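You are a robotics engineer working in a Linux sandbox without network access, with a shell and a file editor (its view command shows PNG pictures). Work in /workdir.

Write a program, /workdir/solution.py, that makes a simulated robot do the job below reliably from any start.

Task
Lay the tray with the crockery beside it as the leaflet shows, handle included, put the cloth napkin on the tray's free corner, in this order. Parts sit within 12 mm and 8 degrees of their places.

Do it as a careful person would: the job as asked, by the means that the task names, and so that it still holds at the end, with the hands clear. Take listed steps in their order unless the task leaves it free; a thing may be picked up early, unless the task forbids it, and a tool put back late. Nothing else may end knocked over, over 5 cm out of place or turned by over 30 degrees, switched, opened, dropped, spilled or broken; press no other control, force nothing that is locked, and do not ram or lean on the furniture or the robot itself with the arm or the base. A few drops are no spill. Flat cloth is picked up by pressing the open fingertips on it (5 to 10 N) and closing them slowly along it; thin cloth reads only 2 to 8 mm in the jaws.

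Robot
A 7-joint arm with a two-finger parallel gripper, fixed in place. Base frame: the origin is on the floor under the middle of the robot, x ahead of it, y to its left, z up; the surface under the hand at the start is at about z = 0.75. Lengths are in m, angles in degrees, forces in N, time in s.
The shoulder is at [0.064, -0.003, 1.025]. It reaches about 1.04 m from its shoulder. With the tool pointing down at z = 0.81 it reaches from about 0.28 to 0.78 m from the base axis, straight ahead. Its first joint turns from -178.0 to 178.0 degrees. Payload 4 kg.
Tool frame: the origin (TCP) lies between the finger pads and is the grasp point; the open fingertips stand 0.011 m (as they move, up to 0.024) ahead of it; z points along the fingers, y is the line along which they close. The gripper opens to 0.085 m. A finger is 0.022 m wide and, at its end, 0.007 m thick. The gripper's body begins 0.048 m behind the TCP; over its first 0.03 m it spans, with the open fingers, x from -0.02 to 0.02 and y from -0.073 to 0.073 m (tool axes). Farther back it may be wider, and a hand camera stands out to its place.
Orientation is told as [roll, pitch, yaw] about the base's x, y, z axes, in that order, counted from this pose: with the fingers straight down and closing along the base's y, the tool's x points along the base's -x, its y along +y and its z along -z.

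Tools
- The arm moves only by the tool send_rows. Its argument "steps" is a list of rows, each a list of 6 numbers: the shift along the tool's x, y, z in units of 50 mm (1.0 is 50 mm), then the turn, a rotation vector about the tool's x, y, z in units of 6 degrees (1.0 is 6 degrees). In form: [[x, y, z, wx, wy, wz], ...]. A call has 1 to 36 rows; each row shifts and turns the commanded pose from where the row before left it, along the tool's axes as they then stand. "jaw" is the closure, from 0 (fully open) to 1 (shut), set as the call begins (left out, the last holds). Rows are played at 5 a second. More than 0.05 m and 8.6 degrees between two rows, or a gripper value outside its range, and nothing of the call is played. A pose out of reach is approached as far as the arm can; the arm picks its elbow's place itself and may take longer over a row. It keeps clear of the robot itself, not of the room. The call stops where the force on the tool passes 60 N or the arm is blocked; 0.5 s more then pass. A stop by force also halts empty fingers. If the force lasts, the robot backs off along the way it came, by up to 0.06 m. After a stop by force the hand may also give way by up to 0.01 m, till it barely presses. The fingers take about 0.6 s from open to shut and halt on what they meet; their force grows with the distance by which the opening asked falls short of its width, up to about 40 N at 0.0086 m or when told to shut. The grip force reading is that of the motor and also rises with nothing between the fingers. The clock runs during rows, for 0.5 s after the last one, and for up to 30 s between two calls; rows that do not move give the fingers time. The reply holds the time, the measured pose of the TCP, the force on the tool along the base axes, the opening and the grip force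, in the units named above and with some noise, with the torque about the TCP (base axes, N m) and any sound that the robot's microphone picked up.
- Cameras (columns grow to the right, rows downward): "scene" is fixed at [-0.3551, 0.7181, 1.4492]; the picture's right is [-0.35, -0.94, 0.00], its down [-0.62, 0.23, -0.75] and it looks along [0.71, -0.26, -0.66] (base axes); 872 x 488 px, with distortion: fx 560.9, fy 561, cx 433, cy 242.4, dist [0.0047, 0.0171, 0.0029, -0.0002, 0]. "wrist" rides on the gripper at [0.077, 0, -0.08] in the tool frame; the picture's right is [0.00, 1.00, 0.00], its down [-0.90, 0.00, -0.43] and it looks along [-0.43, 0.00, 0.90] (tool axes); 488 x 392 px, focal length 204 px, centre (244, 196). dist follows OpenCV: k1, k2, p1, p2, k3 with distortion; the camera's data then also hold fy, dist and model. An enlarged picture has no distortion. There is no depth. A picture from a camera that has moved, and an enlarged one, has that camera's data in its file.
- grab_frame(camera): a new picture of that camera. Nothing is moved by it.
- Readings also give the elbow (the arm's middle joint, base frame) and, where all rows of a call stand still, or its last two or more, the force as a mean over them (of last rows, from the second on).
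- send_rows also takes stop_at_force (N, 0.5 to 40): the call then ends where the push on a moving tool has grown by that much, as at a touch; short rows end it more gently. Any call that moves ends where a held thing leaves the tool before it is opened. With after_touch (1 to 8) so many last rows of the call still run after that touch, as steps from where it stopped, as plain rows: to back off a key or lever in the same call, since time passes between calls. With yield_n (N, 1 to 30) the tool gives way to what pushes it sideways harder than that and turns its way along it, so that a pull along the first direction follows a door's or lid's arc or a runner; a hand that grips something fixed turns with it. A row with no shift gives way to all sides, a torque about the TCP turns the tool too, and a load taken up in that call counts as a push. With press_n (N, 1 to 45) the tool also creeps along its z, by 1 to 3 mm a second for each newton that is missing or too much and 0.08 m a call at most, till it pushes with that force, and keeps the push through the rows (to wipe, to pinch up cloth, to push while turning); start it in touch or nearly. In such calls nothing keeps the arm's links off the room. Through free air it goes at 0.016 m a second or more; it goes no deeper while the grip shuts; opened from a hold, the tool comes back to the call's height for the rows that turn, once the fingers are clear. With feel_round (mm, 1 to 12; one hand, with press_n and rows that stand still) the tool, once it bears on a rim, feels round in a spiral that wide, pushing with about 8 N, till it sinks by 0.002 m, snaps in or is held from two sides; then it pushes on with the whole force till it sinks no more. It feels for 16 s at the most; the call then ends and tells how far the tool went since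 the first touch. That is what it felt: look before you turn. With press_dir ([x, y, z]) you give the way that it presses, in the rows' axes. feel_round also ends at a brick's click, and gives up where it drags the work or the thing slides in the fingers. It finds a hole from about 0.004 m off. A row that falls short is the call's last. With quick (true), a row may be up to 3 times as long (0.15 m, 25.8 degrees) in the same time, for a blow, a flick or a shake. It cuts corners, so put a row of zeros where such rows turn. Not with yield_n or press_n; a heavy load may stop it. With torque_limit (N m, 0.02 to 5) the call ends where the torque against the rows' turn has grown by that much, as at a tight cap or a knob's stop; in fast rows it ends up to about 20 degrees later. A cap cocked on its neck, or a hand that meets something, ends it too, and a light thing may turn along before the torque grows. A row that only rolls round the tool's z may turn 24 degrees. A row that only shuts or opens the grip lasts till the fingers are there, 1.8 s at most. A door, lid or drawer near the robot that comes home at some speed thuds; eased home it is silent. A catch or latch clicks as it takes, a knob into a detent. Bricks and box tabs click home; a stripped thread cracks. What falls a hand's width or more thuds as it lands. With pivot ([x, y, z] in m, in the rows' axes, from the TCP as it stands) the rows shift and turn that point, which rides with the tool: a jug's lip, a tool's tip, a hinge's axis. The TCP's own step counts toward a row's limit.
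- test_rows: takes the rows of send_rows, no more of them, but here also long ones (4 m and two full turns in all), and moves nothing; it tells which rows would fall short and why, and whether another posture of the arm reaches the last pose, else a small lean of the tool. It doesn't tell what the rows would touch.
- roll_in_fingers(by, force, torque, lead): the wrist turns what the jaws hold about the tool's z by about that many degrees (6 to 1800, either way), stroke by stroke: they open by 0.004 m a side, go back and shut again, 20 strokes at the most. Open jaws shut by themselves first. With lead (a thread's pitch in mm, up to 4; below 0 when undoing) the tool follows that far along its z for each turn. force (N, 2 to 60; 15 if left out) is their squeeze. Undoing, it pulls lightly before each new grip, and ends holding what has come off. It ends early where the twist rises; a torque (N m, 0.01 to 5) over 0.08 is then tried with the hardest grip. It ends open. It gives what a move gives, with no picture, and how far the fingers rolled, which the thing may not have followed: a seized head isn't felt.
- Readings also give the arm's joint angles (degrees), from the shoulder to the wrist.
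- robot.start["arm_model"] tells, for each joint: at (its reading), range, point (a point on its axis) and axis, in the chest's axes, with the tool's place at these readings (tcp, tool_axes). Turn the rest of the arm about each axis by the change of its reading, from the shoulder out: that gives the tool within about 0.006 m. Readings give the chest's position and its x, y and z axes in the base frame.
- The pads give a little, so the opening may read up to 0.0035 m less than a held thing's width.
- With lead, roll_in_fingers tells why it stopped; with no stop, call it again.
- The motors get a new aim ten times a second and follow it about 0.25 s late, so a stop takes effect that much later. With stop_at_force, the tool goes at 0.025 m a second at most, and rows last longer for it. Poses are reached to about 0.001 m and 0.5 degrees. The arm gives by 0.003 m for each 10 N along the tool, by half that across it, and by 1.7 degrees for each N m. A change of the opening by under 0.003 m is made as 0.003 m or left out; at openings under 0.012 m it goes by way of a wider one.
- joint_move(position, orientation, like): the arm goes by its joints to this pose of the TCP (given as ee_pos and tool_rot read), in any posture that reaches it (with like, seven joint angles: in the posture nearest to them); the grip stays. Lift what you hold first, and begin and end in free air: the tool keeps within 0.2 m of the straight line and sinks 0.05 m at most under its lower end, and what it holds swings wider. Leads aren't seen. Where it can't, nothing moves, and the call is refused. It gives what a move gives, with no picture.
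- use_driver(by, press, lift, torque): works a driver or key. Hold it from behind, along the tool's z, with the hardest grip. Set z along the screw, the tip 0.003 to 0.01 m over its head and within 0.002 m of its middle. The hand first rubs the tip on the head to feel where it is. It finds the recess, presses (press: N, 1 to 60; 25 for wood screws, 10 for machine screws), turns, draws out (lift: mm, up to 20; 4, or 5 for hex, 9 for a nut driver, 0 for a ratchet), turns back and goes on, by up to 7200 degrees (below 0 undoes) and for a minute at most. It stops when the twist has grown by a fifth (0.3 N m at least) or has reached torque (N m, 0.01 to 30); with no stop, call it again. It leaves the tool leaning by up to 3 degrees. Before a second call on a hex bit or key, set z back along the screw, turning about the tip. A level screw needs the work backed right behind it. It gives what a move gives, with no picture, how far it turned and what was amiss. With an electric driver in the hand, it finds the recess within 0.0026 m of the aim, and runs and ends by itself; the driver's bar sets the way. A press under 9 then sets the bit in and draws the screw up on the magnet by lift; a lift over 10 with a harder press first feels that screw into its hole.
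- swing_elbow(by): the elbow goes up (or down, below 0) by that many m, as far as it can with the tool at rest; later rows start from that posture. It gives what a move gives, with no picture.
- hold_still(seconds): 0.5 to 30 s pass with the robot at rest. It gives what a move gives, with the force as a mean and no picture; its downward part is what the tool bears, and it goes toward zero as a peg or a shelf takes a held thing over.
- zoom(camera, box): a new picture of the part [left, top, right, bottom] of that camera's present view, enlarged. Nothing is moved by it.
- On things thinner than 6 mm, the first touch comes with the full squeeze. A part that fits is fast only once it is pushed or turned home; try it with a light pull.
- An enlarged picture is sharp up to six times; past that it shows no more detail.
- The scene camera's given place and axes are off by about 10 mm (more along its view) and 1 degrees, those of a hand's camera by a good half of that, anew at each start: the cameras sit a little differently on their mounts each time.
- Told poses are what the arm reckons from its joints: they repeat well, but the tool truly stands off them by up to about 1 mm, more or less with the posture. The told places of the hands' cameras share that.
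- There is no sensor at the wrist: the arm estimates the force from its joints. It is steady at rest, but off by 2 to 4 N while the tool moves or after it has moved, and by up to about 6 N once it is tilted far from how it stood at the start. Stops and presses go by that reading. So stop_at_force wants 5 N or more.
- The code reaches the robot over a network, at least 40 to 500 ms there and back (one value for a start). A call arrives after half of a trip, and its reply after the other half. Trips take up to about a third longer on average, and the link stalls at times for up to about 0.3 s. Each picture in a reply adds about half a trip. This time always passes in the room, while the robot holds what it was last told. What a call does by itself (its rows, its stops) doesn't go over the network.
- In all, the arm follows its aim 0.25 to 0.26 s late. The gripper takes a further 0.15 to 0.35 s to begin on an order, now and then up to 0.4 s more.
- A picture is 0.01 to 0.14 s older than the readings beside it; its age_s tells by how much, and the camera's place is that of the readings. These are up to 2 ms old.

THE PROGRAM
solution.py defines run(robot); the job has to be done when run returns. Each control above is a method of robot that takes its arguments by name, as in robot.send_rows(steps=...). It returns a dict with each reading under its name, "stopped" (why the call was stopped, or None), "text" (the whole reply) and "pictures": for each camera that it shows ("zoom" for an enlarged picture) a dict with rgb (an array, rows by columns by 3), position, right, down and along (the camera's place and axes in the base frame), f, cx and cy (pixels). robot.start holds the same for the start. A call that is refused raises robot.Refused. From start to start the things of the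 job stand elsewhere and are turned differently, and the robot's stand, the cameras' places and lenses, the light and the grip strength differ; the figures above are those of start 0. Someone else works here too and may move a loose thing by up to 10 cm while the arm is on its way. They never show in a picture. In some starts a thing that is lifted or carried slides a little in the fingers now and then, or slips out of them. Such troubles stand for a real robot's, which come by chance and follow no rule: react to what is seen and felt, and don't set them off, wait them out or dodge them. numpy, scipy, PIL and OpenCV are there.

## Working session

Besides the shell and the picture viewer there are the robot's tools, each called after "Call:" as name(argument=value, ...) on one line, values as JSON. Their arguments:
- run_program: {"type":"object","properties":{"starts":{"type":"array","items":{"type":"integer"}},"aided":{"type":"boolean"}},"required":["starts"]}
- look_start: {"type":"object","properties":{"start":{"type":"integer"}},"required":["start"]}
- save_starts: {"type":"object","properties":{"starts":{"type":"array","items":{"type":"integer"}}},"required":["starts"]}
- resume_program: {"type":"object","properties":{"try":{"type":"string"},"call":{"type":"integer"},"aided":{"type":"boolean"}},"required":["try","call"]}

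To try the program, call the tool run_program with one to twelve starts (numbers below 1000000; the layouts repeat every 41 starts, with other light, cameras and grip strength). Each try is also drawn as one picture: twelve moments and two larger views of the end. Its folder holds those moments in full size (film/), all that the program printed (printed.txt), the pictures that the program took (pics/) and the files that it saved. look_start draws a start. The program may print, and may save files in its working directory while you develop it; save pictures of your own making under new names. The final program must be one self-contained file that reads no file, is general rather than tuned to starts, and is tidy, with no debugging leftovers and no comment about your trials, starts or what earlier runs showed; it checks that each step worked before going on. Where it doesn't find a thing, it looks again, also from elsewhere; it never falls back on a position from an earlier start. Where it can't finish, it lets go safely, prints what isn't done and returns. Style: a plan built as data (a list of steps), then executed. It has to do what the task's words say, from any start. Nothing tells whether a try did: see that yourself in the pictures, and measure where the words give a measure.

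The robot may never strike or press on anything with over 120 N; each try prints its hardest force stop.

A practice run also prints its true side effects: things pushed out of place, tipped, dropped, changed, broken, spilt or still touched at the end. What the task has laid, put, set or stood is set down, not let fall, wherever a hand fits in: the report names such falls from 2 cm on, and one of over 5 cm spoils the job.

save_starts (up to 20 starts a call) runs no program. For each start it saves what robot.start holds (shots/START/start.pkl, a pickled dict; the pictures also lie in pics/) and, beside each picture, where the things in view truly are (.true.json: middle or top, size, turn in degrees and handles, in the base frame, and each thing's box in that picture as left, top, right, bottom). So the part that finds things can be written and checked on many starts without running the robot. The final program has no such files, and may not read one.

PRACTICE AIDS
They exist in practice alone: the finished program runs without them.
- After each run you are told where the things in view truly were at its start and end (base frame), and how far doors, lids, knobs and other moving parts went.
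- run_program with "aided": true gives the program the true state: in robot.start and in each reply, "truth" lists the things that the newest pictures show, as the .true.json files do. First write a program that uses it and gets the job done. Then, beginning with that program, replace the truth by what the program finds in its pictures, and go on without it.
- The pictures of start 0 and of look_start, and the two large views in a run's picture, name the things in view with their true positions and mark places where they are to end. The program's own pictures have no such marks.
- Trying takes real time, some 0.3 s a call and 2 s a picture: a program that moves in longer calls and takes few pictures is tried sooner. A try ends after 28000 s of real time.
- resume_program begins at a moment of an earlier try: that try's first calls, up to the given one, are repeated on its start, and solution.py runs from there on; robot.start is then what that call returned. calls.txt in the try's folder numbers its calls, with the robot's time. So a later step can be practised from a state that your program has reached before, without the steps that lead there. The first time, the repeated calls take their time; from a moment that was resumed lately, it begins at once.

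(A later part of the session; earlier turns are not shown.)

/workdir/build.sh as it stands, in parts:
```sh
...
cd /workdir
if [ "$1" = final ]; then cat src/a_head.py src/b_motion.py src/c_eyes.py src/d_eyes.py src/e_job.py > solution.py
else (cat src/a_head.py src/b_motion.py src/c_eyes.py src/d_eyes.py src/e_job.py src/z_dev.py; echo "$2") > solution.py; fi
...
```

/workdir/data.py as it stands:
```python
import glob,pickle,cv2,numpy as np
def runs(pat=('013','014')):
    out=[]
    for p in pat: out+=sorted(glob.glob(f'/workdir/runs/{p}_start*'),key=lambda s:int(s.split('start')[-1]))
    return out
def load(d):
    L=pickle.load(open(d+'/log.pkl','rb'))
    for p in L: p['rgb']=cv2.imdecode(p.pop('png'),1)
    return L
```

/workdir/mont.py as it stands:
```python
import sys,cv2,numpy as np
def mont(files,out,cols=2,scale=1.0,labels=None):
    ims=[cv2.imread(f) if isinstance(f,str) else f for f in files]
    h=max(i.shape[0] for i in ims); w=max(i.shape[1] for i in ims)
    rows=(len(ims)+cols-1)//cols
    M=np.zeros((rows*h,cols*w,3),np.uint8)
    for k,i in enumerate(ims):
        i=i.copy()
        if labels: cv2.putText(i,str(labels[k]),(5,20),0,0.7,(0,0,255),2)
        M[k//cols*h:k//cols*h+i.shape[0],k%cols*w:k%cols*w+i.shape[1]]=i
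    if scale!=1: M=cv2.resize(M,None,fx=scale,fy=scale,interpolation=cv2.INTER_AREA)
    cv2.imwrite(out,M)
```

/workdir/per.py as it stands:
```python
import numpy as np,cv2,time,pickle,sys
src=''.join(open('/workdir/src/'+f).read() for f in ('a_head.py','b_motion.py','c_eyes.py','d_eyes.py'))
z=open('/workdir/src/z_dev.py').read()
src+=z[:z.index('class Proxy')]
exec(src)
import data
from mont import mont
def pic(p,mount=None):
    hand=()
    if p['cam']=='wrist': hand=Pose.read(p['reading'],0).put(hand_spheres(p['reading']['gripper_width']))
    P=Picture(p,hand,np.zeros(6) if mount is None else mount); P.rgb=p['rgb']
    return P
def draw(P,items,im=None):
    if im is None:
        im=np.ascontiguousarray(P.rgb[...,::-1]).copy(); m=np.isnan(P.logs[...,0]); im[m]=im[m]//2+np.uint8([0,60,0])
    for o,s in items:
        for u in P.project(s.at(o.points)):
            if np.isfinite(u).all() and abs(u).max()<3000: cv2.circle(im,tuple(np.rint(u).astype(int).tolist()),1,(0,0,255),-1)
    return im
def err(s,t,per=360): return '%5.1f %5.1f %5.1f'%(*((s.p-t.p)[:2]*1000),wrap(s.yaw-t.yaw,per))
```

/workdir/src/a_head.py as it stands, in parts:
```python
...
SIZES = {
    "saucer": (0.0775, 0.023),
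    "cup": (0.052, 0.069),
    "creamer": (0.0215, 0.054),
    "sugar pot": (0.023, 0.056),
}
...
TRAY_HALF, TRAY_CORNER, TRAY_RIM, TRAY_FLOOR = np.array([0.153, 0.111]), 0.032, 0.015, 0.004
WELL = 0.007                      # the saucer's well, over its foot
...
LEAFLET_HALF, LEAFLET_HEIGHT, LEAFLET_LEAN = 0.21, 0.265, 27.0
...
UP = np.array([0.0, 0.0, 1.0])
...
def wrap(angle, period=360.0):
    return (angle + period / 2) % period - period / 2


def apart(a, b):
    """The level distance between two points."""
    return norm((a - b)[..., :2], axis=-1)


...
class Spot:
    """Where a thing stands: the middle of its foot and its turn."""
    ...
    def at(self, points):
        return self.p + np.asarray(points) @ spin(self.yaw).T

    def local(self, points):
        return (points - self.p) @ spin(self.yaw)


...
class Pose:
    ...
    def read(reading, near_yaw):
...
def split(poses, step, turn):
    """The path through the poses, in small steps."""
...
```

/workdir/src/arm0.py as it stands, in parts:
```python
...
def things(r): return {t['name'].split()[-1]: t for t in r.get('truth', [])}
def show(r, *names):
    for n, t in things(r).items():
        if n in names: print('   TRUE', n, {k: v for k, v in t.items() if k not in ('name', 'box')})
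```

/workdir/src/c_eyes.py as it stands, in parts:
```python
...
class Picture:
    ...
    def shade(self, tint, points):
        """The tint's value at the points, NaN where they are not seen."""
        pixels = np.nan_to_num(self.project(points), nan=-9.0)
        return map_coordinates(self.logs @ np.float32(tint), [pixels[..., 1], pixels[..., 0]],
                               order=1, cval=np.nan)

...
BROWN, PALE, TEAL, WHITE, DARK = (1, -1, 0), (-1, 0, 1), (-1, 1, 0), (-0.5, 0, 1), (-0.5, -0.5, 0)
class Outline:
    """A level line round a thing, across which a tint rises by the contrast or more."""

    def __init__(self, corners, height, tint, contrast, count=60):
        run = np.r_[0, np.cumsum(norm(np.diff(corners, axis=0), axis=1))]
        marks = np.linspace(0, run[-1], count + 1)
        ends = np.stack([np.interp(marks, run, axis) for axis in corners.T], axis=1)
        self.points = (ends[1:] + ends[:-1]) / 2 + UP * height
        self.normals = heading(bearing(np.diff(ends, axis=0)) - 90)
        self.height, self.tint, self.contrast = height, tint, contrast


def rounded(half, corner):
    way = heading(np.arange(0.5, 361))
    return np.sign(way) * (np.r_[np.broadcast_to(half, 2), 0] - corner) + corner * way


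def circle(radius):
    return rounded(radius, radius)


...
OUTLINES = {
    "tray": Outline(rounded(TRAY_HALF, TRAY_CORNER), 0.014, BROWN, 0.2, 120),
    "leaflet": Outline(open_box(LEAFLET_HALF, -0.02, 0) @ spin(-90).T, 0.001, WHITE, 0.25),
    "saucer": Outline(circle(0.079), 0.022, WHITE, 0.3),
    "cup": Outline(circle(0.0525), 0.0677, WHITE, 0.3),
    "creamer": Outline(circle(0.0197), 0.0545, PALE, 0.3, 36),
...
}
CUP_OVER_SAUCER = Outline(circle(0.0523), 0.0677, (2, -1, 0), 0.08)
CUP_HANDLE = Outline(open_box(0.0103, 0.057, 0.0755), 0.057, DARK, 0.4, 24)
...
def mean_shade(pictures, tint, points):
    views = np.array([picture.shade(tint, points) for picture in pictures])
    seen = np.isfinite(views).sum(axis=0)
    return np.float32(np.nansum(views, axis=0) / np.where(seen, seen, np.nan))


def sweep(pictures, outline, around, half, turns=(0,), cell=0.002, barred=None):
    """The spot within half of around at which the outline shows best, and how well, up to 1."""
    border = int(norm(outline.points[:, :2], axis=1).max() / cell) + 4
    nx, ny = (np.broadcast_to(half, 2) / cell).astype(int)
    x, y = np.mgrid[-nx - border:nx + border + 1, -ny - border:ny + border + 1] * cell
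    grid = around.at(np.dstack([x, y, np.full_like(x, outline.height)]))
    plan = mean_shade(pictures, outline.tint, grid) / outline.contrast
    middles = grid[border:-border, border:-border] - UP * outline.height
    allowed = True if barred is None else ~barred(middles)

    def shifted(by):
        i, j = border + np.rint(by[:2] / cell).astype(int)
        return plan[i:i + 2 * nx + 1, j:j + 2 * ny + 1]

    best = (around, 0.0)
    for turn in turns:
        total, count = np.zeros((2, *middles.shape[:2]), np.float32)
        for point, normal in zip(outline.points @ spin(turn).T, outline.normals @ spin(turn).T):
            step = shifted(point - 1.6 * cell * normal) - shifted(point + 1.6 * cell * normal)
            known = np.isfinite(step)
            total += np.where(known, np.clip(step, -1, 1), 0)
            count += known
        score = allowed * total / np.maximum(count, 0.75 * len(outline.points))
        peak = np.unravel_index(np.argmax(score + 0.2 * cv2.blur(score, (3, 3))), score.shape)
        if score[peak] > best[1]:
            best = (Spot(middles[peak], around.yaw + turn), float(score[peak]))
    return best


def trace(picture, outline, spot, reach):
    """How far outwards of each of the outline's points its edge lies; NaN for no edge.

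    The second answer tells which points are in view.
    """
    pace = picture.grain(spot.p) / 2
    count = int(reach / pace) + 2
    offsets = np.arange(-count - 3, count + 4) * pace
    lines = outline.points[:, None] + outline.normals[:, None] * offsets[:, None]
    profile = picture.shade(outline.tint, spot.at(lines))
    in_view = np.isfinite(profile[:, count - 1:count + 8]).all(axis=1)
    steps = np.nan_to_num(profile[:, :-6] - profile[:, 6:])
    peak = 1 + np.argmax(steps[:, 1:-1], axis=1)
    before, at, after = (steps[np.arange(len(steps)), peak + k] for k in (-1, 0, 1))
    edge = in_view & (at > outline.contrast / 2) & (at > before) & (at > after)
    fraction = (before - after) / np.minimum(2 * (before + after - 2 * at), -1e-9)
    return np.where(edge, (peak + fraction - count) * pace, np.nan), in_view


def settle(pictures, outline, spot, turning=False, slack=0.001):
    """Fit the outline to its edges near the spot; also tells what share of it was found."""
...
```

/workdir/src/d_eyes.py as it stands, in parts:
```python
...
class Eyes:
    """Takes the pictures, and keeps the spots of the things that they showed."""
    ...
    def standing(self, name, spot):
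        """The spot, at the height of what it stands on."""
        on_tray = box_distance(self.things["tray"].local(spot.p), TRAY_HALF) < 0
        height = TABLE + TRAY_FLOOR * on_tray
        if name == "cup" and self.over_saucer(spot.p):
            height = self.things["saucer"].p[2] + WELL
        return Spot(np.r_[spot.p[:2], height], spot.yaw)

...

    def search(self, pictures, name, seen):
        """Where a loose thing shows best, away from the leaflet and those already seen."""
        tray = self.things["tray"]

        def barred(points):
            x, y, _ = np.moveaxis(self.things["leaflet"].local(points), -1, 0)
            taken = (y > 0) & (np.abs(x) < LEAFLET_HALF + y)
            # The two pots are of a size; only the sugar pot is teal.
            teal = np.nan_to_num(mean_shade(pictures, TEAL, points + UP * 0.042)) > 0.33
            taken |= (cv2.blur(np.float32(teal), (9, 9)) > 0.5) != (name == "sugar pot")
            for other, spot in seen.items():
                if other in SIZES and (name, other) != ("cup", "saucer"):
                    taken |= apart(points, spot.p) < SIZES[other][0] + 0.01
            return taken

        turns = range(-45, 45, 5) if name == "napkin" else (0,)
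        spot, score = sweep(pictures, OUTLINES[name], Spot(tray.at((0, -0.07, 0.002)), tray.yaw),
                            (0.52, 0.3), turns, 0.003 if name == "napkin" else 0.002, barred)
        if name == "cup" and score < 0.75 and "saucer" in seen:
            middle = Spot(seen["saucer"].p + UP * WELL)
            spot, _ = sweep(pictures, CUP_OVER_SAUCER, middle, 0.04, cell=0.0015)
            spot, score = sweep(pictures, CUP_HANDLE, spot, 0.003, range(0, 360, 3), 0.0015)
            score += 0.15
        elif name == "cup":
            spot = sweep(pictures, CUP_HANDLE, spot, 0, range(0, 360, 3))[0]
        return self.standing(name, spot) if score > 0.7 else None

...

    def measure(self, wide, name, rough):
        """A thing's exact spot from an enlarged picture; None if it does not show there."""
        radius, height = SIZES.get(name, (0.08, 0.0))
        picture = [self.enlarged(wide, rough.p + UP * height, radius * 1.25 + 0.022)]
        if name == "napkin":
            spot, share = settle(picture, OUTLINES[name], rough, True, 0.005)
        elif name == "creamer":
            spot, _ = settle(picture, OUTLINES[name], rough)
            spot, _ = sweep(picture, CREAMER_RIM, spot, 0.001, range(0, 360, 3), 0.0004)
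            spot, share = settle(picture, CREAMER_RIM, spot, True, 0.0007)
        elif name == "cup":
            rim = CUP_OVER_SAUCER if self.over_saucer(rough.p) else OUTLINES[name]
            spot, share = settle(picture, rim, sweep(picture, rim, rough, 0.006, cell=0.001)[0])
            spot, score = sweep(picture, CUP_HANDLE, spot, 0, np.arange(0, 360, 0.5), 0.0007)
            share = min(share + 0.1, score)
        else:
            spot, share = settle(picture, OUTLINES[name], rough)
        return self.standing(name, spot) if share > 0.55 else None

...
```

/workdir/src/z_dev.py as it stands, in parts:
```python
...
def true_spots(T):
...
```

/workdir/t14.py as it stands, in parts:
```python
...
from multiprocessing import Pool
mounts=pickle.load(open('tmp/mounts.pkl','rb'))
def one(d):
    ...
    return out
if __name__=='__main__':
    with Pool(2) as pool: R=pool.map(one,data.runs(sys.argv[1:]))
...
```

```bash
cd /workdir && python3 - <<'EOF'
s=open('src/d_eyes.py').read()
a=s.index('    def search(self'); b=s.index('    def measure(self')
s=s[:a]+'''    def search(self, pictures, name, near=None, least=0.7):
        """The rough spot of a loose thing, anywhere or near a point; None if it does not show."""
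        def barred(points):
            x, y, _ = np.moveaxis(self.things["leaflet"].local(points), -1, 0)
            taken = (y > 0) & (np.abs(x) < LEAFLET_HALF + y)
            for other in SIZES.keys() & self.things.keys() - {name}:
                if {name, other} != {"cup", "saucer"}:
                    taken |= apart(points, self.things[other].p) < SIZES[other][0]
            # The two pots are of a size; only the sugar pot is teal.
            teal = np.nan_to_num(mean_shade(pictures, TEAL, points + UP * 0.042)) > 0.33
            return taken | ((cv2.blur(np.float32(teal), (9, 9)) > 0.5) != (name == "sugar pot"))

        tray = self.things["tray"]
        middle, half = (tray.at((0, -0.07, 0.002)), (0.52, 0.3)) if near is None else (near, 0.12)
        turns, cell = (range(-45, 45, 5), 0.003) if name == "napkin" else ((0,), 0.002)
        spot, score = sweep(pictures, OUTLINES[name], Spot(middle, tray.yaw), half, turns, cell, barred)
        if name == "cup":
            rims = [spot] * (score > least)
            if "saucer" in self.things:
                well = Spot(self.things["saucer"].p + UP * WELL)
                rims.append(sweep(pictures, CUP_OVER_SAUCER, well, 0.04, cell=0.0015)[0])
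            handles = [sweep(pictures, CUP_HANDLE, rim, 0.003, range(0, 360, 3), 0.0015) for rim in rims]
            spot, score = max(handles, key=lambda match: match[1], default=(None, 0))
        return self.standing(name, spot) if score > least else None

'''+s[b:]
open('src/d_eyes.py','w').write(s)
EOF
cat > t11.py <<'EOF'
from per import *
from multiprocessing import Pool
mounts=pickle.load(open('tmp/mounts.pkl','rb'))
import per
SC=[]
_sw=per.sweep
def sw(*a,**k):
    r=_sw(*a,**k); SC.append(r[1]); return r
per.sweep=sw
def one(d):
    L=data.load(d); out=[]
    for i,p in enumerate(L):
        if p['cam']!='wrist' or p['zoom'] or not p['tag'].split()[0] in ('look','find','check'): continue
        seat=p.get('seat'); seat=mounts.get(d) if seat is None else seat
        P=pic(p,seat); T=true_spots(p['truth'])
        E=Eyes(None,None); E.things.update(T)
        for n in ('sugar pot','saucer','cup','creamer','napkin'):
            if n not in T: continue
            SC.clear(); s=E.search([P],n,least=0.5)
            vis=np.isfinite(P.shade(TEAL,T[n].at(OUTLINES[n].points))).mean()
            e=apart(s.p,T[n].p) if s else -1
            out.append((n,f"{d.split('/')[-1].replace('_start',':')}:{i}",e,vis,apart(P.place,T[n].p),np.round(SC,2).tolist()))
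    return out
if __name__=='__main__':
    with Pool(2) as pool: R=sum(pool.map(one,data.runs(sys.argv[1:])),[])
    pickle.dump(R,open('tmp/R.pkl','wb'))
    for n in ('sugar pot','saucer','cup','creamer','napkin'):
        r=[x for x in R if x[0]==n]
        f=(lambda x:x[5][0]) if n!='cup' else (lambda x:x[5])
        print('==',n)
        print(' above  ',sorted([(f(x),x[1],round(x[2]*1000)) for x in r if x[4]<0.03])[:6 if n!='cup' else 60])
        print(' oblique',np.percentile([x[5][0] for x in r if 0.03<x[4]<0.25 and x[3]>0.95],[0,5,25,50]))
        print(' false  ',sorted([(f(x),x[1],round(x[2]*1000)) for x in r if x[2]>0.015])[::-1][:14])
EOF
time python3 t11.py 013 014 015
```

```text
== sugar pot
 above   [(0.89, '014:13:58', 7), (0.98, '014:13:66', 7), (1.0, '013:1:43', 1), (1.0, '013:1:50', 3), (1.0, '013:2:32', 1), (1.0, '013:2:39', 2)]
 oblique [0.86   0.9205 0.9725 1.    ]
 false   [(0.67, '013:5:21', 16), (0.64, '015:15:11', 20), (0.59, '013:5:12', 55), (0.59, '013:1:34', 65), (0.58, '014:11:30', 40)]
== saucer
 above   [(0.9, '014:15:5', 5), (0.93, '014:12:28', 2), (0.94, '013:2:21', 1), (0.94, '013:5:21', 3), (0.94, '014:10:21', 2), (0.94, '014:12:21', 2)]
 oblique [0.61 0.65 0.74 0.98]
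 false   []
== cup
 above   [([0.43, 1.0, 1.0], '013:3:21', 3), ([0.45, 1.0, 1.0], '013:4:21', 2), ([0.45, 1.0, 1.0], '014:14:24', 1), ([0.46, 1.0, 1.0], '013:6:21', 3), ([0.46, 1.0, 1.0], '013:6:28', 4), ([0.5, 0.97, 1.0], '014:22:21', 1), ([0.51, 0.99, 0.24, 1.0], '014:12:21', 1), ([0.51, 1.0, 0.2, 1.0], '014:22:28', 1), ([0.51, 1.0, 0.24, 1.0], '014:12:28', 3), ([0.52, 0.58, 0.52, 0.97], '014:17:21', 3), ([0.52, 0.67, 0.3, 1.0], '014:8:25', 1), ([0.52, 1.0, 0.27, 1.0], '014:11:21', 1), ([0.52, 1.0, 0.29, 1.0], '014:13:32', 2), ([0.54, 1.0, 0.22, 1.0], '014:7:21', 2), ([0.54, 1.0, 0.29, 0.99], '014:10:21', 5), ([0.55, 0.2, 0.25, 0.56], '013:2:21', 37), ([0.55, 0.98, 0.24, 1.0], '013:1:21', 2), ([0.55, 1.0, 0.26, 1.0], '014:16:21', 2), ([0.56, 0.96, 0.24, 0.99], '013:1:28', 3), ([0.56, 1.0, 0.27, 1.0], '014:9:21', 2), ([0.56, 1.0, 0.28, 1.0], '013:5:21', 3), ([0.61, 1.0, 0.26, 1.0], '015:13:17', 3), ([0.61, 1.0, 0.26, 1.0], '015:15:14', 2), ([0.91, 0.32, 1.0, 0.45], '013:4:14', 4), ([0.97, 0.34, 1.0, 0.42], '014:14:14', 3), ([1.0, 0.07, 1.0, 0.46], '014:13:25', 6), ([1.0, 0.17, 1.0, 0.32], '014:16:14', 2), ([1.0, 0.19, 1.0, 0.21], '014:13:21', 3), ([1.0, 0.2, 1.0, 0.34], '014:12:14', 3), ([1.0, 0.21, 0.94, 0.43], '014:8:14', 1), ([1.0, 0.21, 0.95, 0.31], '013:1:14', 5), ([1.0, 0.21, 1.0, 0.27], '014:22:14', 2), ([1.0, 0.21, 1.0, 0.54], '013:3:14', 3), ([1.0, 0.22, 1.0, 0.44], '014:8:18', 4), ([1.0, 0.23, 1.0, 0.32], '014:7:14', 5), ([1.0, 0.24, 0.99, 0.31], '013:2:14', 4), ([1.0, 0.26, 1.0, 0.47], '014:10:14', 3), ([1.0, 0.26, 1.0, 0.49], '014:14:17', 4), ([1.0, 0.32, 1.0, 0.33], '014:17:14', 4), ([1.0, 0.34, 1.0, 0.29], '014:9:14', 4), ([1.0, 0.36, 1.0, 0.37], '014:11:14', 2), ([1.0, 0.43, 1.0, 0.4], '013:5:14', 4), ([1.0, 0.44, 1.0, 0.22], '013:6:14', 3), ([1.0, 0.47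, 1.0, 0.19], '015:13:14', 2), ([1.0, 0.5, 1.0, 0.13], '015:15:11', 2)]
 oblique [0.46 0.48 0.54 0.56]
 false   [([0.59, 0.2, 0.65, 0.66], '013:2:30', 48), ([0.57, 0.26, 0.29, 0.57], '013:2:41', 52), ([0.55, 0.2, 0.25, 0.56], '013:2:21', 37), ([0.53, 0.43, 0.55, 0.37], '014:17:12', 366), ([0.5, 0.13, 0.34, 0.68], '014:13:56', 30), ([0.49, 0.47, 0.71], '014:17:30', 26), ([0.47, 0.02, 0.63], '014:8:27', 20), ([0.42, 0.29, 0.55], '014:10:5', 514), ([0.42, 0.14, 0.53], '014:11:23', 18), ([0.4, 0.29, 0.52], '014:12:5', 532), ([0.4, 0.27, 0.53], '014:11:5', 520), ([0.4, 0.03, 0.57], '013:2:42', 54), ([0.37, 0.0, 0.62], '014:17:42', 57), ([0.36, 0.05, 0.53], '013:3:46', 47)]
== creamer
 above   [(0.93, '014:17:30', 3), (0.94, '013:2:30', 2), (0.94, '014:17:23', 1), (0.95, '013:1:30', 2), (0.95, '014:8:27', 1), (0.95, '014:8:34', 0)]
 oblique [0.81  0.916 0.95  0.97 ]
 false   [(0.88, '014:16:12', 169), (0.86, '014:9:12', 140), (0.83, '014:16:5', 501), (0.83, '014:12:5', 507), (0.82, '015:13:29', 278), (0.82, '014:9:5', 530), (0.81, '015:13:6', 503), (0.81, '014:13:5', 504), (0.81, '013:3:12', 133), (0.8, '013:1:5', 552), (0.79, '014:22:5', 582), (0.79, '014:11:5', 525), (0.79, '013:2:5', 547), (0.78, '013:3:5', 548)]
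== napkin
 above   [(0.99, '014:16:42', 1), (0.99, '014:9:46', 1), (1.0, '013:1:53', 1), (1.0, '013:2:42', 1), (1.0, '013:3:46', 2), (1.0, '013:4:42', 2)]
 oblique [0.96 0.97 0.98 1.  ]
 false   [(0.83, '013:5:23', 462), (0.71, '014:15:12', 17), (0.71, '014:11:23', 469), (0.59, '015:13:32', 386), (0.59, '015:13:19', 324), (0.55, '014:14:26', 498), (0.55, '014:13:34', 328), (0.54, '015:13:22', 310), (0.54, '014:9:23', 285), (0.54, '014:17:23', 523), (0.53, '015:15:16', 367), (0.53, '013:2:23', 317), (0.52, '014:10:23', 308)]
real	0m51.723s
user	1m26.935s
sys	0m5.315s
```

```bash
cd /workdir && cat > t15.py <<'EOF'
from per import *
ims=[];labs=[]
for a in sys.argv[1:]:
    r,s,i=a.split(':'); d='/workdir/runs/%03d_start%s'%(int(r),s); L=data.load(d)
    for j in (int(i),int(i)+1):
        p=L[j]; im=np.ascontiguousarray(p['rgb'][...,::-1]); ims.append(im); labs.append(a)
    P=pic(p); t=P.logs@np.float32((2,-1,0)); ims.append(cv2.cvtColor(np.uint8(np.clip((t-4.2)*180,0,255)),cv2.COLOR_GRAY2BGR)); labs.append('tint')
mont(ims,'tmp/a.png',cols=3,scale=1.0,labels=labs)
EOF
python3 t15.py 13:2:21 14:17:21 14:8:25
```

```text
/workdir/t15.py:7: RuntimeWarning: invalid value encountered in cast
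  P=pic(p); t=P.logs@np.float32((2,-1,0)); ims.append(cv2.cvtColor(np.uint8(np.clip((t-4.2)*180,0,255)),cv2.COLOR_GRAY2BGR)); labs.append('tint')
```

View /workdir/tmp/a.png

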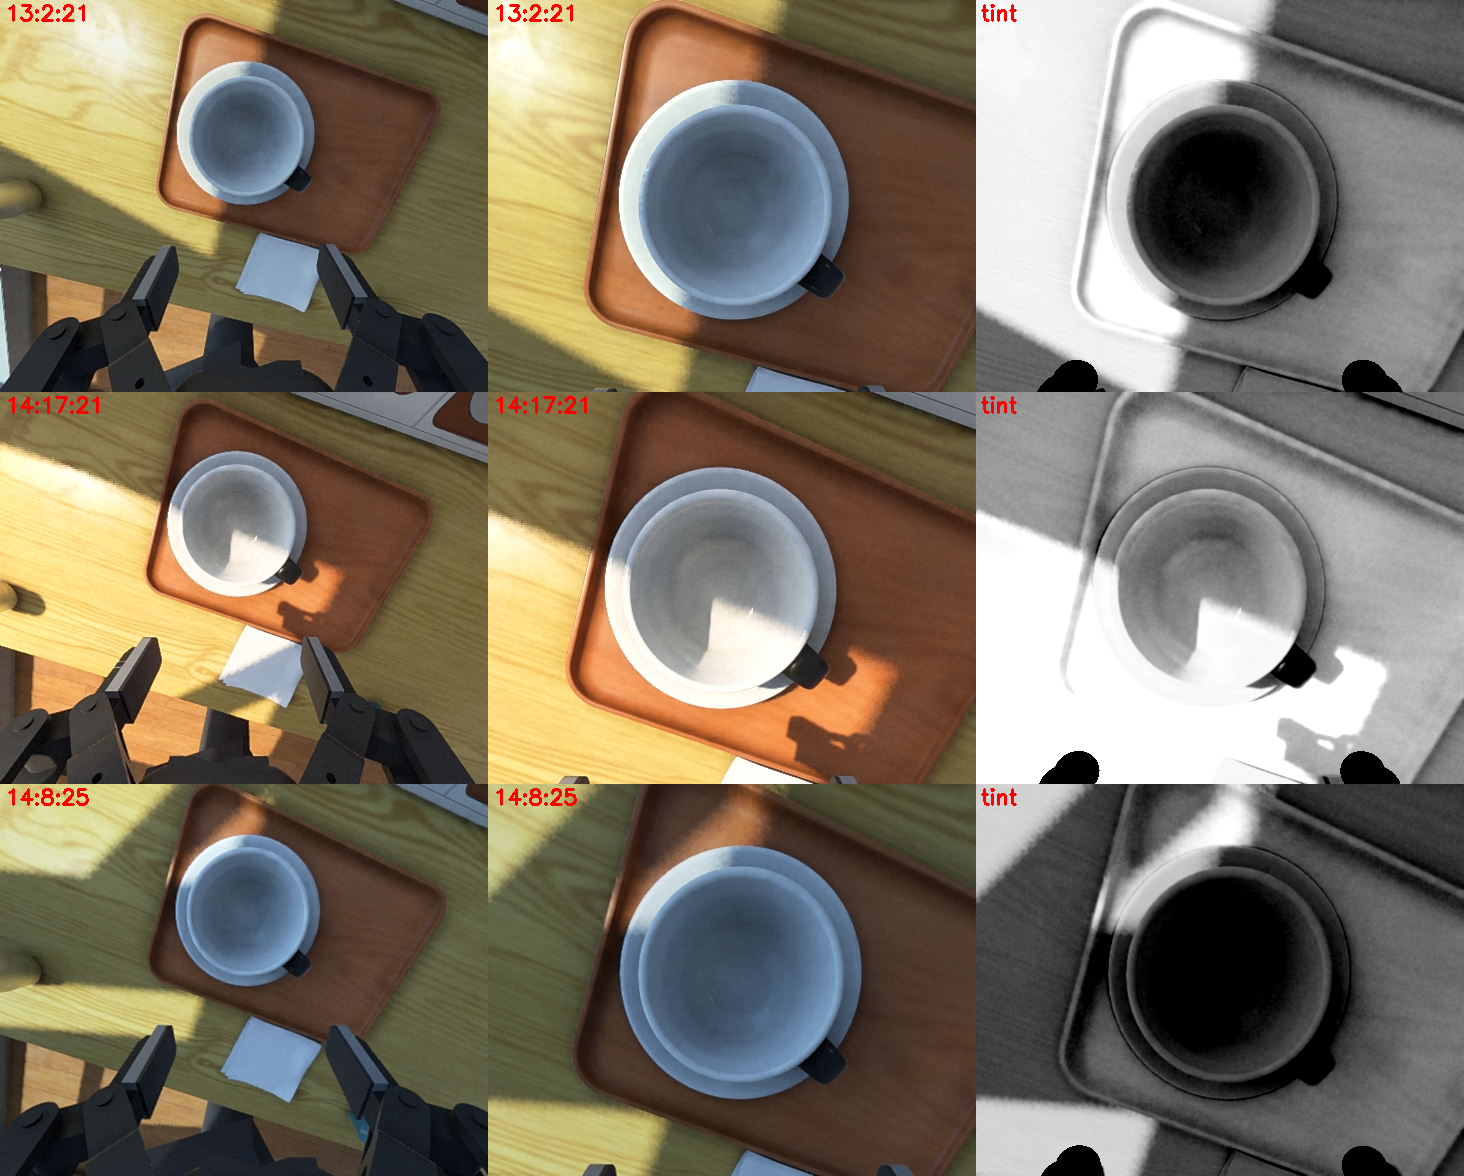

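```bash
cd /workdir && python3 - <<'EOF'
s=open('src/c_eyes.py').read()
s=s.replace('''    """A level line round a thing, across which a tint rises by the contrast or more."""

    def __init__(self, corners, height, tint, contrast, count=60):''','''    """A level line round a thing, across which a tint rises inwards by the contrast or more."""

    def __init__(self, corners, height, tint, contrast, count=60, rise=np.positive):''')
s=s.replace('''        self.height, self.tint, self.contrast = height, tint, contrast
''','''        self.height, self.tint, self.contrast, self.rise = height, tint, contrast, rise
''')
s=s.replace('''CUP_OVER_SAUCER = Outline(circle(0.0523), 0.0677, (2, -1, 0), 0.08)''','''# White on white: in sunlight either of the two may be the brighter.
CUP_OVER_SAUCER = Outline(circle(0.0523), 0.0677, (2, -1, 0), 0.1, rise=np.abs)''')
s=s.replace('''np.where(known, np.clip(step, -1, 1), 0)''','''np.where(known, np.clip(outline.rise(step), -1, 1), 0)''')
s=s.replace('''steps = np.nan_to_num(profile[:, :-6] - profile[:, 6:])''','''steps = outline.rise(np.nan_to_num(profile[:, :-6] - profile[:, 6:]))''')
open('src/c_eyes.py','w').write(s)
EOF
cat > t16.py <<'EOF'
from per import *
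from multiprocessing import Pool
mounts=pickle.load(open('tmp/mounts.pkl','rb'))
import per
SC=[]
_sw=per.sweep
def sw(*a,**k):
    r=_sw(*a,**k); SC.append(r[1]); return r
per.sweep=sw
_se=per.settle
def se(*a,**k):
    r=_se(*a,**k); SC.append(-r[1]); return r
per.settle=se
def one(d):
    L=data.load(d); out=[]
    for i,p in enumerate(L[:-1]):
        if p['cam']!='wrist' or p['zoom'] or not L[i+1]['zoom'] or p['tag'].split()[-1] not in ('cup','saucer'): continue
        seat=p.get('seat'); seat=mounts.get(d) if seat is None else seat
        P=pic(p,seat); Z=pic(L[i+1],seat); T=true_spots(p['truth'])
        if apart(P.place,T['saucer'].p)>0.04: continue
        E=Eyes(None,None); E.things.update(T); E.enlarged=lambda *a: Z
        on=apart(T['cup'].p,T['saucer'].p)<0.03
        SC.clear(); s=E.search([P],'cup',near=T['saucer'].p,least=0.3)
        sc=np.round(SC,2).tolist(); SC.clear()
        m=E.measure(P,'cup',s) if s else None
        out.append((on,f"{d.split('/')[-1].replace('_start',':')}:{i}",sc,s and err(s,T['cup']),np.round(SC,2).tolist(),m and err(m,T['cup'])))
    return out
if __name__=='__main__':
    with Pool(2) as pool: R=sum(pool.map(one,data.runs(sys.argv[1:])),[])
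    for r in sorted(R,key=lambda r:r[0]): print(*r)
EOF
python3 t16.py 013 014 015
```

```text
False 013:1:5 [0.41, 0.74, 0.26, 0.26] None [] None
False 013:1:12 [0.52, 0.79, 0.41, 0.49] 192.0 -122.2 -102.0 [0.67, -0.26, 0.29] None
False 013:2:5 [0.41, 0.71, 0.17, 0.16] None [] None
False 013:2:12 [0.51, 0.68, 0.38, 0.19] 178.7 -279.8  49.0 [0.02, -0.0, 0.2] None
False 013:3:5 [0.41, 0.76, 0.18, 0.15] None [] None
False 013:3:12 [0.41, 0.74, 0.44, 0.39] 116.9 -299.6 177.0 [0.03, -0.03, 0.16] None
False 013:4:5 [0.4, 0.72, 0.17, 0.19] None [] None
False 013:4:12 [0.42, 0.74, 0.34, 0.45] 163.7 -141.5 125.0 [0.59, -0.26, 0.22] None
False 013:5:5 [0.43, 0.72, 0.55, 0.15] 317.8 -385.7 -93.0 [0.52, -0.2, 0.3] None
False 013:5:12 [0.42, 0.74, 0.41, 0.46] 167.1 -91.9 -136.0 [0.58, -0.27, 0.24] None
False 013:6:5 [0.42, 0.69, 0.18, 0.2] None [] None
False 013:6:12 [0.44, 0.7, 0.4, 0.46] 164.7 -90.1  29.0 [0.51, -0.27, 0.24] None
False 014:7:5 [0.4, 0.68, 0.15, 0.15] None [] None
False 014:7:12 [0.47, 0.7, 0.42, 0.33] 129.8 -303.2  18.0 [0.03, -0.03, 0.15] None
False 014:8:5 [0.42, 0.72, 0.22, 0.18] None [] None
False 014:8:12 [0.47, 0.76, 0.43, 0.42] 149.5 -278.2 -99.0 [0.02, -0.0, 0.16] None
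False 014:9:5 [0.4, 0.74, 0.19, 0.15] None [] None
False 014:9:12 [0.39, 0.76, 0.15, 0.38] 163.7 -174.9 -34.0 [0.67, -0.18, 0.15] None
False 014:10:5 [0.42, 0.75, 0.54, 0.15] 367.3 -354.0 -29.0 [0.56, -0.32, 0.14] None
False 014:10:12 [0.49, 0.77, 0.42, 0.46] 129.6 -138.4 -60.0 [0.71, -0.4, 0.3] None
False 014:11:5 [0.4, 0.73, 0.19, 0.2] None [] None
False 014:11:12 [0.48, 0.75, 0.43, 0.49] 133.0 -149.0  91.0 [0.66, -0.27, 0.25] None
False 014:12:5 [0.41, 0.72, 0.24, 0.14] None [] None
False 014:12:12 [0.49, 0.73, 0.37, 0.48] 137.5 -159.9  -8.0 [0.68, -0.3, 0.34] None
False 014:13:5 [0.42, 0.72, 0.22, 0.19] None [] None
False 014:13:12 [0.43, 0.72, 0.15, 0.15] None [] None
False 014:13:19 [0.42, 0.72, 0.15, 0.54] 125.0 -166.0  13.0 [0.69, -0.27, 0.34] None
False 014:14:5 [0.41, 0.72, 0.19, 0.17] None [] None
False 014:14:12 [0.41, 0.74, 0.17, 0.45] 188.2 -74.4  46.0 [0.59, -0.44, 0.23] None
False 014:15:5 [0.42, 0.76, 0.46, 0.16] 364.6 -267.7 -69.0 [0.56, -0.27, 0.27] None
False 014:16:5 [0.41, 0.7, 0.18, 0.15] None [] None
False 014:16:12 [0.51, 0.71, 0.44, 0.4] 145.5 -317.5 166.0 [0.01, -0.0, 0.25] None
False 014:17:5 [0.41, 0.68, 0.16, 0.17] None [] None
False 014:17:12 [0.47, 0.69, 0.37, 0.56] 229.4 -133.9  87.0 [0.55, -0.11, 0.25] None
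False 014:22:5 [0.4, 0.73, 0.19, 0.16] None [] None
False 014:22:12 [0.43, 0.73, 0.39, 0.33] -104.8 -291.6 -49.0 [0.01, -0.0, 0.1] None
False 015:13:6 [0.4, 0.71, 0.23, 0.21] None [] None
False 015:13:9 [0.4, 0.7, 0.19, 0.15] None [] None
False 015:13:12 [0.4, 0.7, 0.2, 0.37] 168.0 -190.5 139.0 [0.56, -0.33, 0.18] None
False 015:15:6 [0.38, 0.73, 0.17, 0.25] None [] None
False 015:15:9 [0.38, 0.71, 0.18, 0.35] 179.1 -72.9  -7.0 [0.62, -0.3, 0.08] None
True 013:1:21 [0.5, 0.96, 0.33, 1.0]  -0.3   1.9   0.0 [0.98, -0.72, 0.48] None
True 013:1:28 [0.51, 0.93, 0.33, 0.67]  -3.1  -3.0   4.0 [0.98, -0.72, 0.48] None
True 013:2:21 [0.48, 0.99, 0.38, 1.0]   2.4   3.0  -2.0 [0.99, -0.93, 0.88]  -0.4  -0.0   0.0
True 013:3:21 [0.44, 1.0, 0.36, 1.0]   2.6   2.1  -3.0 [1.0, -0.93, 0.96]   0.2   1.0  -0.5
True 013:4:21 [0.42, 1.0, 0.33, 1.0]  -0.4   2.4  -1.0 [1.0, -1.0, 0.92]  -0.2   1.0  -0.5
True 013:5:21 [0.38, 1.0, 1.0, 1.0] -13.7 -10.2  15.0 [0.82, -0.32, 0.45] None
True 013:6:21 [0.4, 1.0, 0.39, 1.0]  -3.1  -0.4   2.0 [1.0, -1.0, 0.93]  -0.9  -0.3   0.5
True 013:6:28 [0.41, 1.0, 0.38, 1.0]   2.8   2.2  -4.0 [1.0, -1.0, 0.96]   0.1  -0.2   0.0
True 014:7:21 [0.44, 1.0, 0.38, 1.0]   1.1   1.6  -3.0 [1.0, -0.93, 0.95]  -0.6  -0.9  -1.0
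True 014:8:25 [0.44, 1.0, 0.36, 1.0]  -1.4  -0.1   2.0 [1.0, -0.97, 0.95]  -0.6  -0.5   1.0
True 014:9:21 [0.37, 0.99, 0.99, 1.0]  -1.8  -0.3   1.0 [1.0, -0.72, 0.82]  -0.1  -1.8   0.0
True 014:10:21 [0.48, 1.0, 0.37, 0.99]  -4.4  -2.6   5.0 [1.0, -1.0, 0.95]  -0.6  -1.3   0.5
True 014:11:21 [0.49, 1.0, 0.38, 1.0]   2.6   2.1  -3.0 [1.0, -1.0, 0.95]  -0.8  -0.5   1.0
True 014:12:21 [0.47, 0.98, 0.32, 1.0]   1.2   0.2  -2.0 [1.0, -0.88, 0.98]  -0.9  -1.2   0.0
True 014:12:28 [0.47, 1.0, 0.38, 1.0]   2.1   1.6  -3.0 [1.0, -0.97, 0.93]  -0.7  -1.1   0.5
True 014:13:32 [0.4, 1.0, 0.24, 1.0]  -0.1   2.5  -2.0 [1.0, -0.98, 0.96]  -1.7   0.3  -1.0
True 014:14:24 [0.38, 1.0, 1.0, 1.0]  12.9   1.5 -12.0 [0.84, -0.43, 0.5] None
True 014:16:21 [0.5, 1.0, 0.38, 1.0]   2.1   1.1  -3.0 [1.0, -0.73, 0.96]  -0.6  -0.2  -1.0
True 014:17:21 [0.48, 0.9, 0.39, 0.97]  -2.2  -2.3   2.0 [0.82, -0.67, 0.88]   1.2   0.9  -2.5
True 014:22:21 [0.44, 0.97, 0.4, 1.0]   1.1   0.0  -1.0 [1.0, -0.92, 0.93]  -0.8   0.9   0.0
True 014:22:28 [0.45, 1.0, 0.37, 1.0]  -0.5   1.4  -1.0 [1.0, -0.98, 0.92]  -1.2   0.5   0.0
True 015:13:17 [0.35, 1.0, 1.0, 1.0]  16.7   3.9 -16.0 [0.78, -0.42, 0.47] None
True 015:15:14 [0.35, 1.0, 0.99, 1.0]   0.4   1.5  -2.0 [1.0, -1.0, 0.91]  -1.3   0.2  -0.5
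```

```bash
cd /workdir && sed -i "s/least=0.3)/least=0.6)/" t16.py && cat > t17.py <<'EOF'
from per import *
mounts=pickle.load(open('tmp/mounts.pkl','rb'))
ims=[]
for a in sys.argv[1:]:
    r,s,i=a.split(':'); d='/workdir/runs/%03d_start%s'%(int(r),s); L=data.load(d); p=L[int(i)+1]
    seat=p.get('seat'); seat=mounts.get(d) if seat is None else seat
    Z=pic(p,seat); T=true_spots(p['truth'])
    sp,_=sweep([Z],CUP_OVER_SAUCER,T['cup'],0.006,cell=0.001); print(err(sp,T['cup']))
    sp,sh=settle([Z],CUP_OVER_SAUCER,sp); print(err(sp,T['cup']),sh)
    sp,sc=sweep([Z],CUP_HANDLE,sp,0,np.arange(0,360,0.5),0.0007); print(err(sp,T['cup']),sc)
    ims.append(draw(Z,[(CUP_OVER_SAUCER,sp),(CUP_HANDLE,sp)]))
mont(ims,'tmp/a.png',cols=2,scale=1.8)
EOF
python3 t17.py 13:1:21 14:17:21
```

```text
  0.5  -0.9   0.0
  1.5  -2.2   0.0 0.7166666666666667
  1.5  -2.2   0.5 0.45671525597572327
  4.5   0.1   0.0
  1.2   0.9   0.0 0.6666666666666666
  1.2   0.9  -2.5 0.904151439666748
```

View /workdir/tmp/a.png

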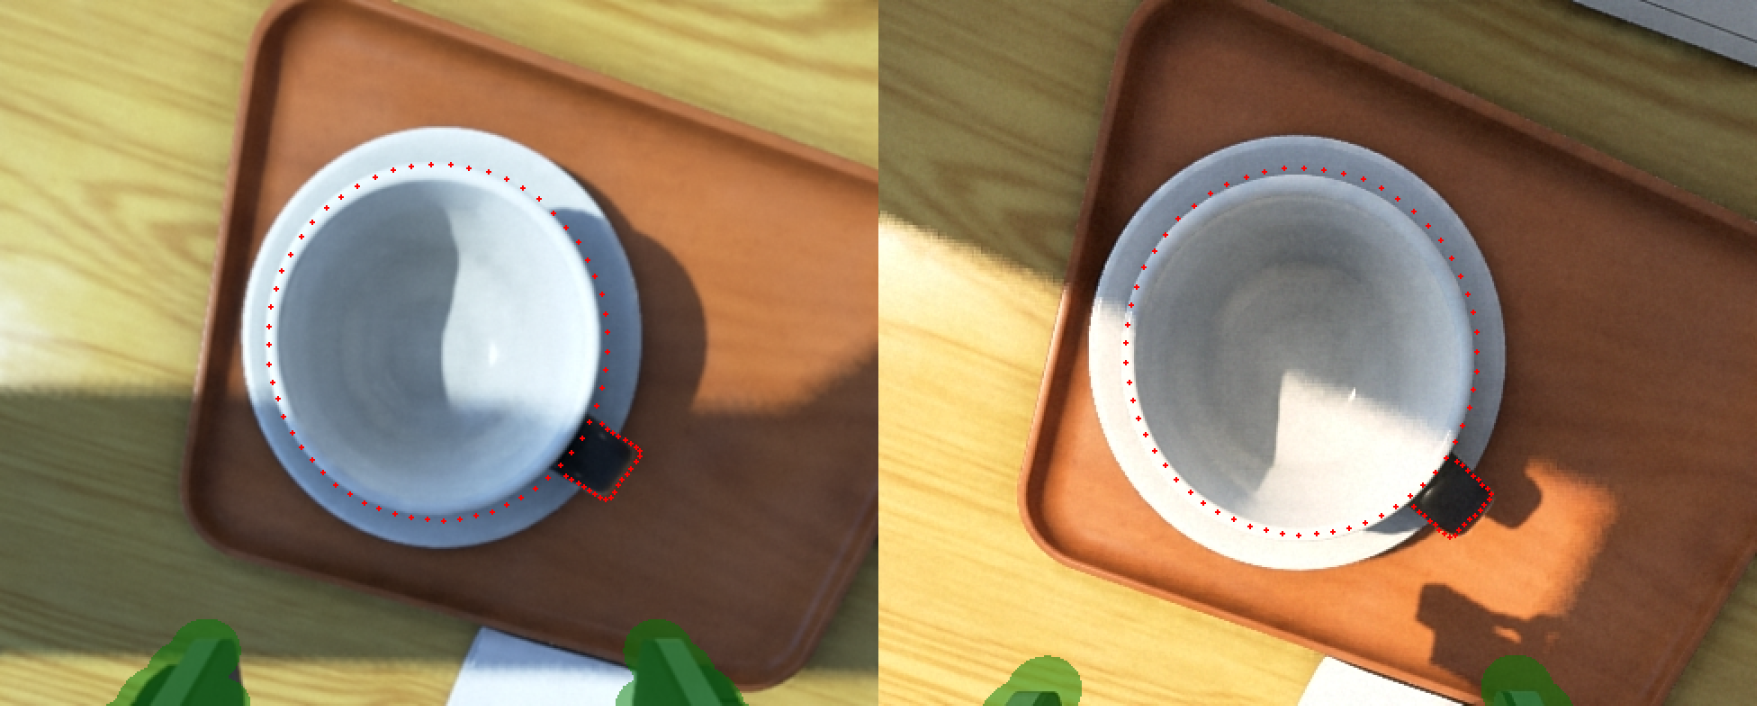

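```bash
cd /workdir && cat > t18.py <<'EOF'
from per import *
mounts=pickle.load(open('tmp/mounts.pkl','rb'))
import os
if not os.path.exists('tmp/cups.pkl'):
    C=[]
    for d in data.runs(('013','014','015')):
        L=data.load(d)
        for i,p in enumerate(L[:-1]):
            if p['cam']!='wrist' or p['zoom'] or not L[i+1]['zoom'] or p['tag'].split()[-1]!='cup': continue
            T=true_spots(p['truth'])
            if apart(T['cup'].p,T['saucer'].p)>0.03: continue
            seat=p.get('seat'); seat=mounts.get(d) if seat is None else seat
            C.append((d[-11:],p,L[i+1],seat))
    pickle.dump(C,open('tmp/cups.pkl','wb'))
C=[(d,pic(p,s),pic(z,s),true_spots(p['truth'])) for d,p,z,s in pickle.load(open('tmp/cups.pkl','rb'))]
relu=lambda s:np.maximum(s,0)
band=lambda a,b:np.vstack([circle(a),circle(b)[::-1]])
V={'signed':Outline(circle(0.0523),0.0677,(2,-1,0),0.08),'relu':Outline(circle(0.0523),0.0677,(2,-1,0),0.08,rise=relu),
 'band485':Outline(band(0.0523,0.0485),0.0677,(2,-1,0),0.08,120,relu),
 'band48s':Outline(band(0.0523,0.048),0.0677,(2,-1,0),0.08,120),
 'band48':Outline(band(0.0523,0.048),0.0677,(2,-1,0),0.08,120,relu),
 'band475':Outline(band(0.0523,0.0475),0.0677,(2,-1,0),0.08,120,relu),
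 'band48R':Outline(band(0.0523,0.048),0.0677,(1,0,0),0.08,120,relu)}
for k,o in V.items():
    R=[]
    for d,P,Z,T in C:
        s0,sc0=sweep([P],o,Spot(T['saucer'].p+UP*WELL),0.04,cell=0.0015)
        sp,_=sweep([Z],o,s0,0.006,cell=0.001)
        sp,sh=settle([Z],o,sp)
        sp,sc=sweep([Z],CUP_HANDLE,sp,0,np.arange(0,360,0.5),0.0007)
        R.append((apart(s0.p,T['cup'].p)*1000,sc0,apart(sp.p,T['cup'].p)*1000,abs(wrap(sp.yaw-T['cup'].yaw)),sh,sc))
    R=np.array(R); print(k,'max',R.max(0).round(2),'mean',R.mean(0).round(2),'min',R.min(0).round(2))
EOF
python3 t18.py
```

```text
signed max [38.17  1.   37.94 33.5   1.    1.  ] mean [3.09 0.93 2.67 1.83 0.93 0.91] min [0.42 0.2  0.18 0.   0.22 0.31]
relu max [2.31 1.   1.79 1.   1.   1.  ] mean [1.36 0.95 1.04 0.37 0.95 0.94] min [0.42 0.59 0.18 0.   0.58 0.82]
band485 max [3.04 0.99 1.9  1.   0.99 1.  ] mean [1.79 0.91 1.11 0.41 0.9  0.93] min [0.42 0.62 0.12 0.   0.43 0.79]
band48s max [3.76 1.   1.89 1.   0.99 1.  ] mean [1.9  0.9  1.1  0.41 0.88 0.93] min [0.42 0.55 0.11 0.   0.41 0.77]
band48 max [2.39 1.   1.89 1.   0.99 1.  ] mean [1.65 0.93 1.1  0.41 0.88 0.93] min [0.42 0.64 0.11 0.   0.42 0.78]
band475 max [3.76 1.   1.87 1.   0.97 1.  ] mean [1.62 0.94 1.08 0.39 0.85 0.93] min [0.42 0.65 0.11 0.   0.33 0.7 ]
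band48R max [3.04 1.   1.92 1.   0.98 1.  ] mean [1.83 0.92 1.11 0.41 0.89 0.93] min [0.51 0.66 0.03 0.   0.46 0.76]
```

```bash
cd /workdir && cat > t10.py <<'EOF'
from per import *
mounts=pickle.load(open('tmp/mounts.pkl','rb'))
for d in data.runs(('013','014','015')):
    L=data.load(d); out={'sugar pot':[],'creamer':[],'tray':[],'leaflet':[]}
    for p in L:
        if p['cam']!='wrist' or p['zoom'] or not p['tag'].split()[0] in ('look','find','survey','check'): continue
        seat=p.get('seat'); seat=mounts.get(d) if seat is None else seat
        P=pic(p,seat); T=true_spots(p['truth'])
        for n in ('sugar pot','creamer'):
            if n in T and apart(P.place,T[n].p)<0.25:
                pts=T[n].p+UP*0.042+np.vstack([circle(0.008)[::20],circle(0.004)[::40]])
                v=P.shade(TEAL,pts)
                if np.isfinite(v).all(): out[n].append(np.median(v))
        if p['tag'].startswith('survey'):
            out['tray'].append(np.nanmedian(P.shade(TEAL,T['tray'].at(rounded(TRAY_HALF-0.03,0.01)))))
            o=OUTLINES['leaflet']; out['leaflet'].append(np.nanmedian(P.shade(TEAL,T['leaflet'].at(o.points-o.normals*0.006))))
    print(d[-12:],*['%s %.2f..%.2f'%(n,np.nanmin(v),np.nanmax(v)) for n,v in out.items() if v])
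EOF
python3 t10.py 2>/dev/null
```

```text
s/013_start1 sugar pot 0.46..0.62 creamer 0.15..0.18 tray -0.38..-0.29 leaflet 0.04..0.11
s/013_start2 sugar pot 0.55..0.61 creamer 0.12..0.14 tray -0.37..-0.31 leaflet -0.04..-0.04
s/013_start3 sugar pot 0.57..0.64 creamer 0.17..0.17 tray -0.36..-0.35 leaflet -0.05..0.07
s/013_start4 sugar pot 0.57..0.62 creamer 0.09..0.14 tray -0.34..-0.34 leaflet 0.10..0.10
s/013_start5 sugar pot 0.56..0.63 creamer 0.12..0.16 tray -0.36..-0.35 leaflet -0.06..-0.05
s/013_start6 sugar pot 0.57..0.68 creamer 0.11..0.14 tray -0.34..-0.33 leaflet -0.09..-0.04
s/014_start7 sugar pot 0.54..0.60 creamer 0.09..0.12 tray -0.41..-0.40 leaflet 0.03..0.05
s/014_start8 sugar pot 0.62..0.67 creamer 0.16..0.20 tray -0.29..-0.29 leaflet 0.13..0.14
s/014_start9 sugar pot 0.58..0.63 creamer 0.14..0.16 tray -0.35..-0.34 leaflet 0.09..0.11
/014_start10 sugar pot 0.64..0.66 creamer 0.14..0.18 tray -0.31..-0.30 leaflet 0.12..0.12
/014_start11 sugar pot 0.53..0.63 creamer 0.12..0.15 tray -0.37..-0.37 leaflet 0.05..0.06
/014_start12 sugar pot 0.52..0.59 creamer 0.13..0.13 tray -0.39..-0.39 leaflet 0.05..0.07
/014_start13 sugar pot 0.56..0.67 creamer 0.12..0.15 tray -0.36..-0.35 leaflet 0.08..0.09
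/014_start14 sugar pot 0.61..0.66 creamer 0.12..0.16 tray -0.32..-0.31 leaflet 0.11..0.13
/014_start15 sugar pot 0.50..0.63 tray -0.37..-0.36 leaflet -0.09..-0.09
/014_start16 sugar pot 0.59..0.63 creamer 0.15..0.17 tray -0.36..-0.36 leaflet 0.08..0.09
/014_start17 sugar pot 0.46..0.54 creamer -0.01..0.04 tray -0.43..-0.41 leaflet -0.01..0.02
/014_start22 sugar pot 0.51..0.57 creamer 0.03..0.07 tray -0.43..-0.43 leaflet 0.02..0.04
/015_start13 sugar pot 0.48..0.66 creamer 0.12..0.14 tray -0.37..-0.35 leaflet -0.07..0.10
/015_start15 sugar pot 0.58..0.65 creamer 0.15..0.16 tray -0.38..-0.37 leaflet 0.08..0.11
```

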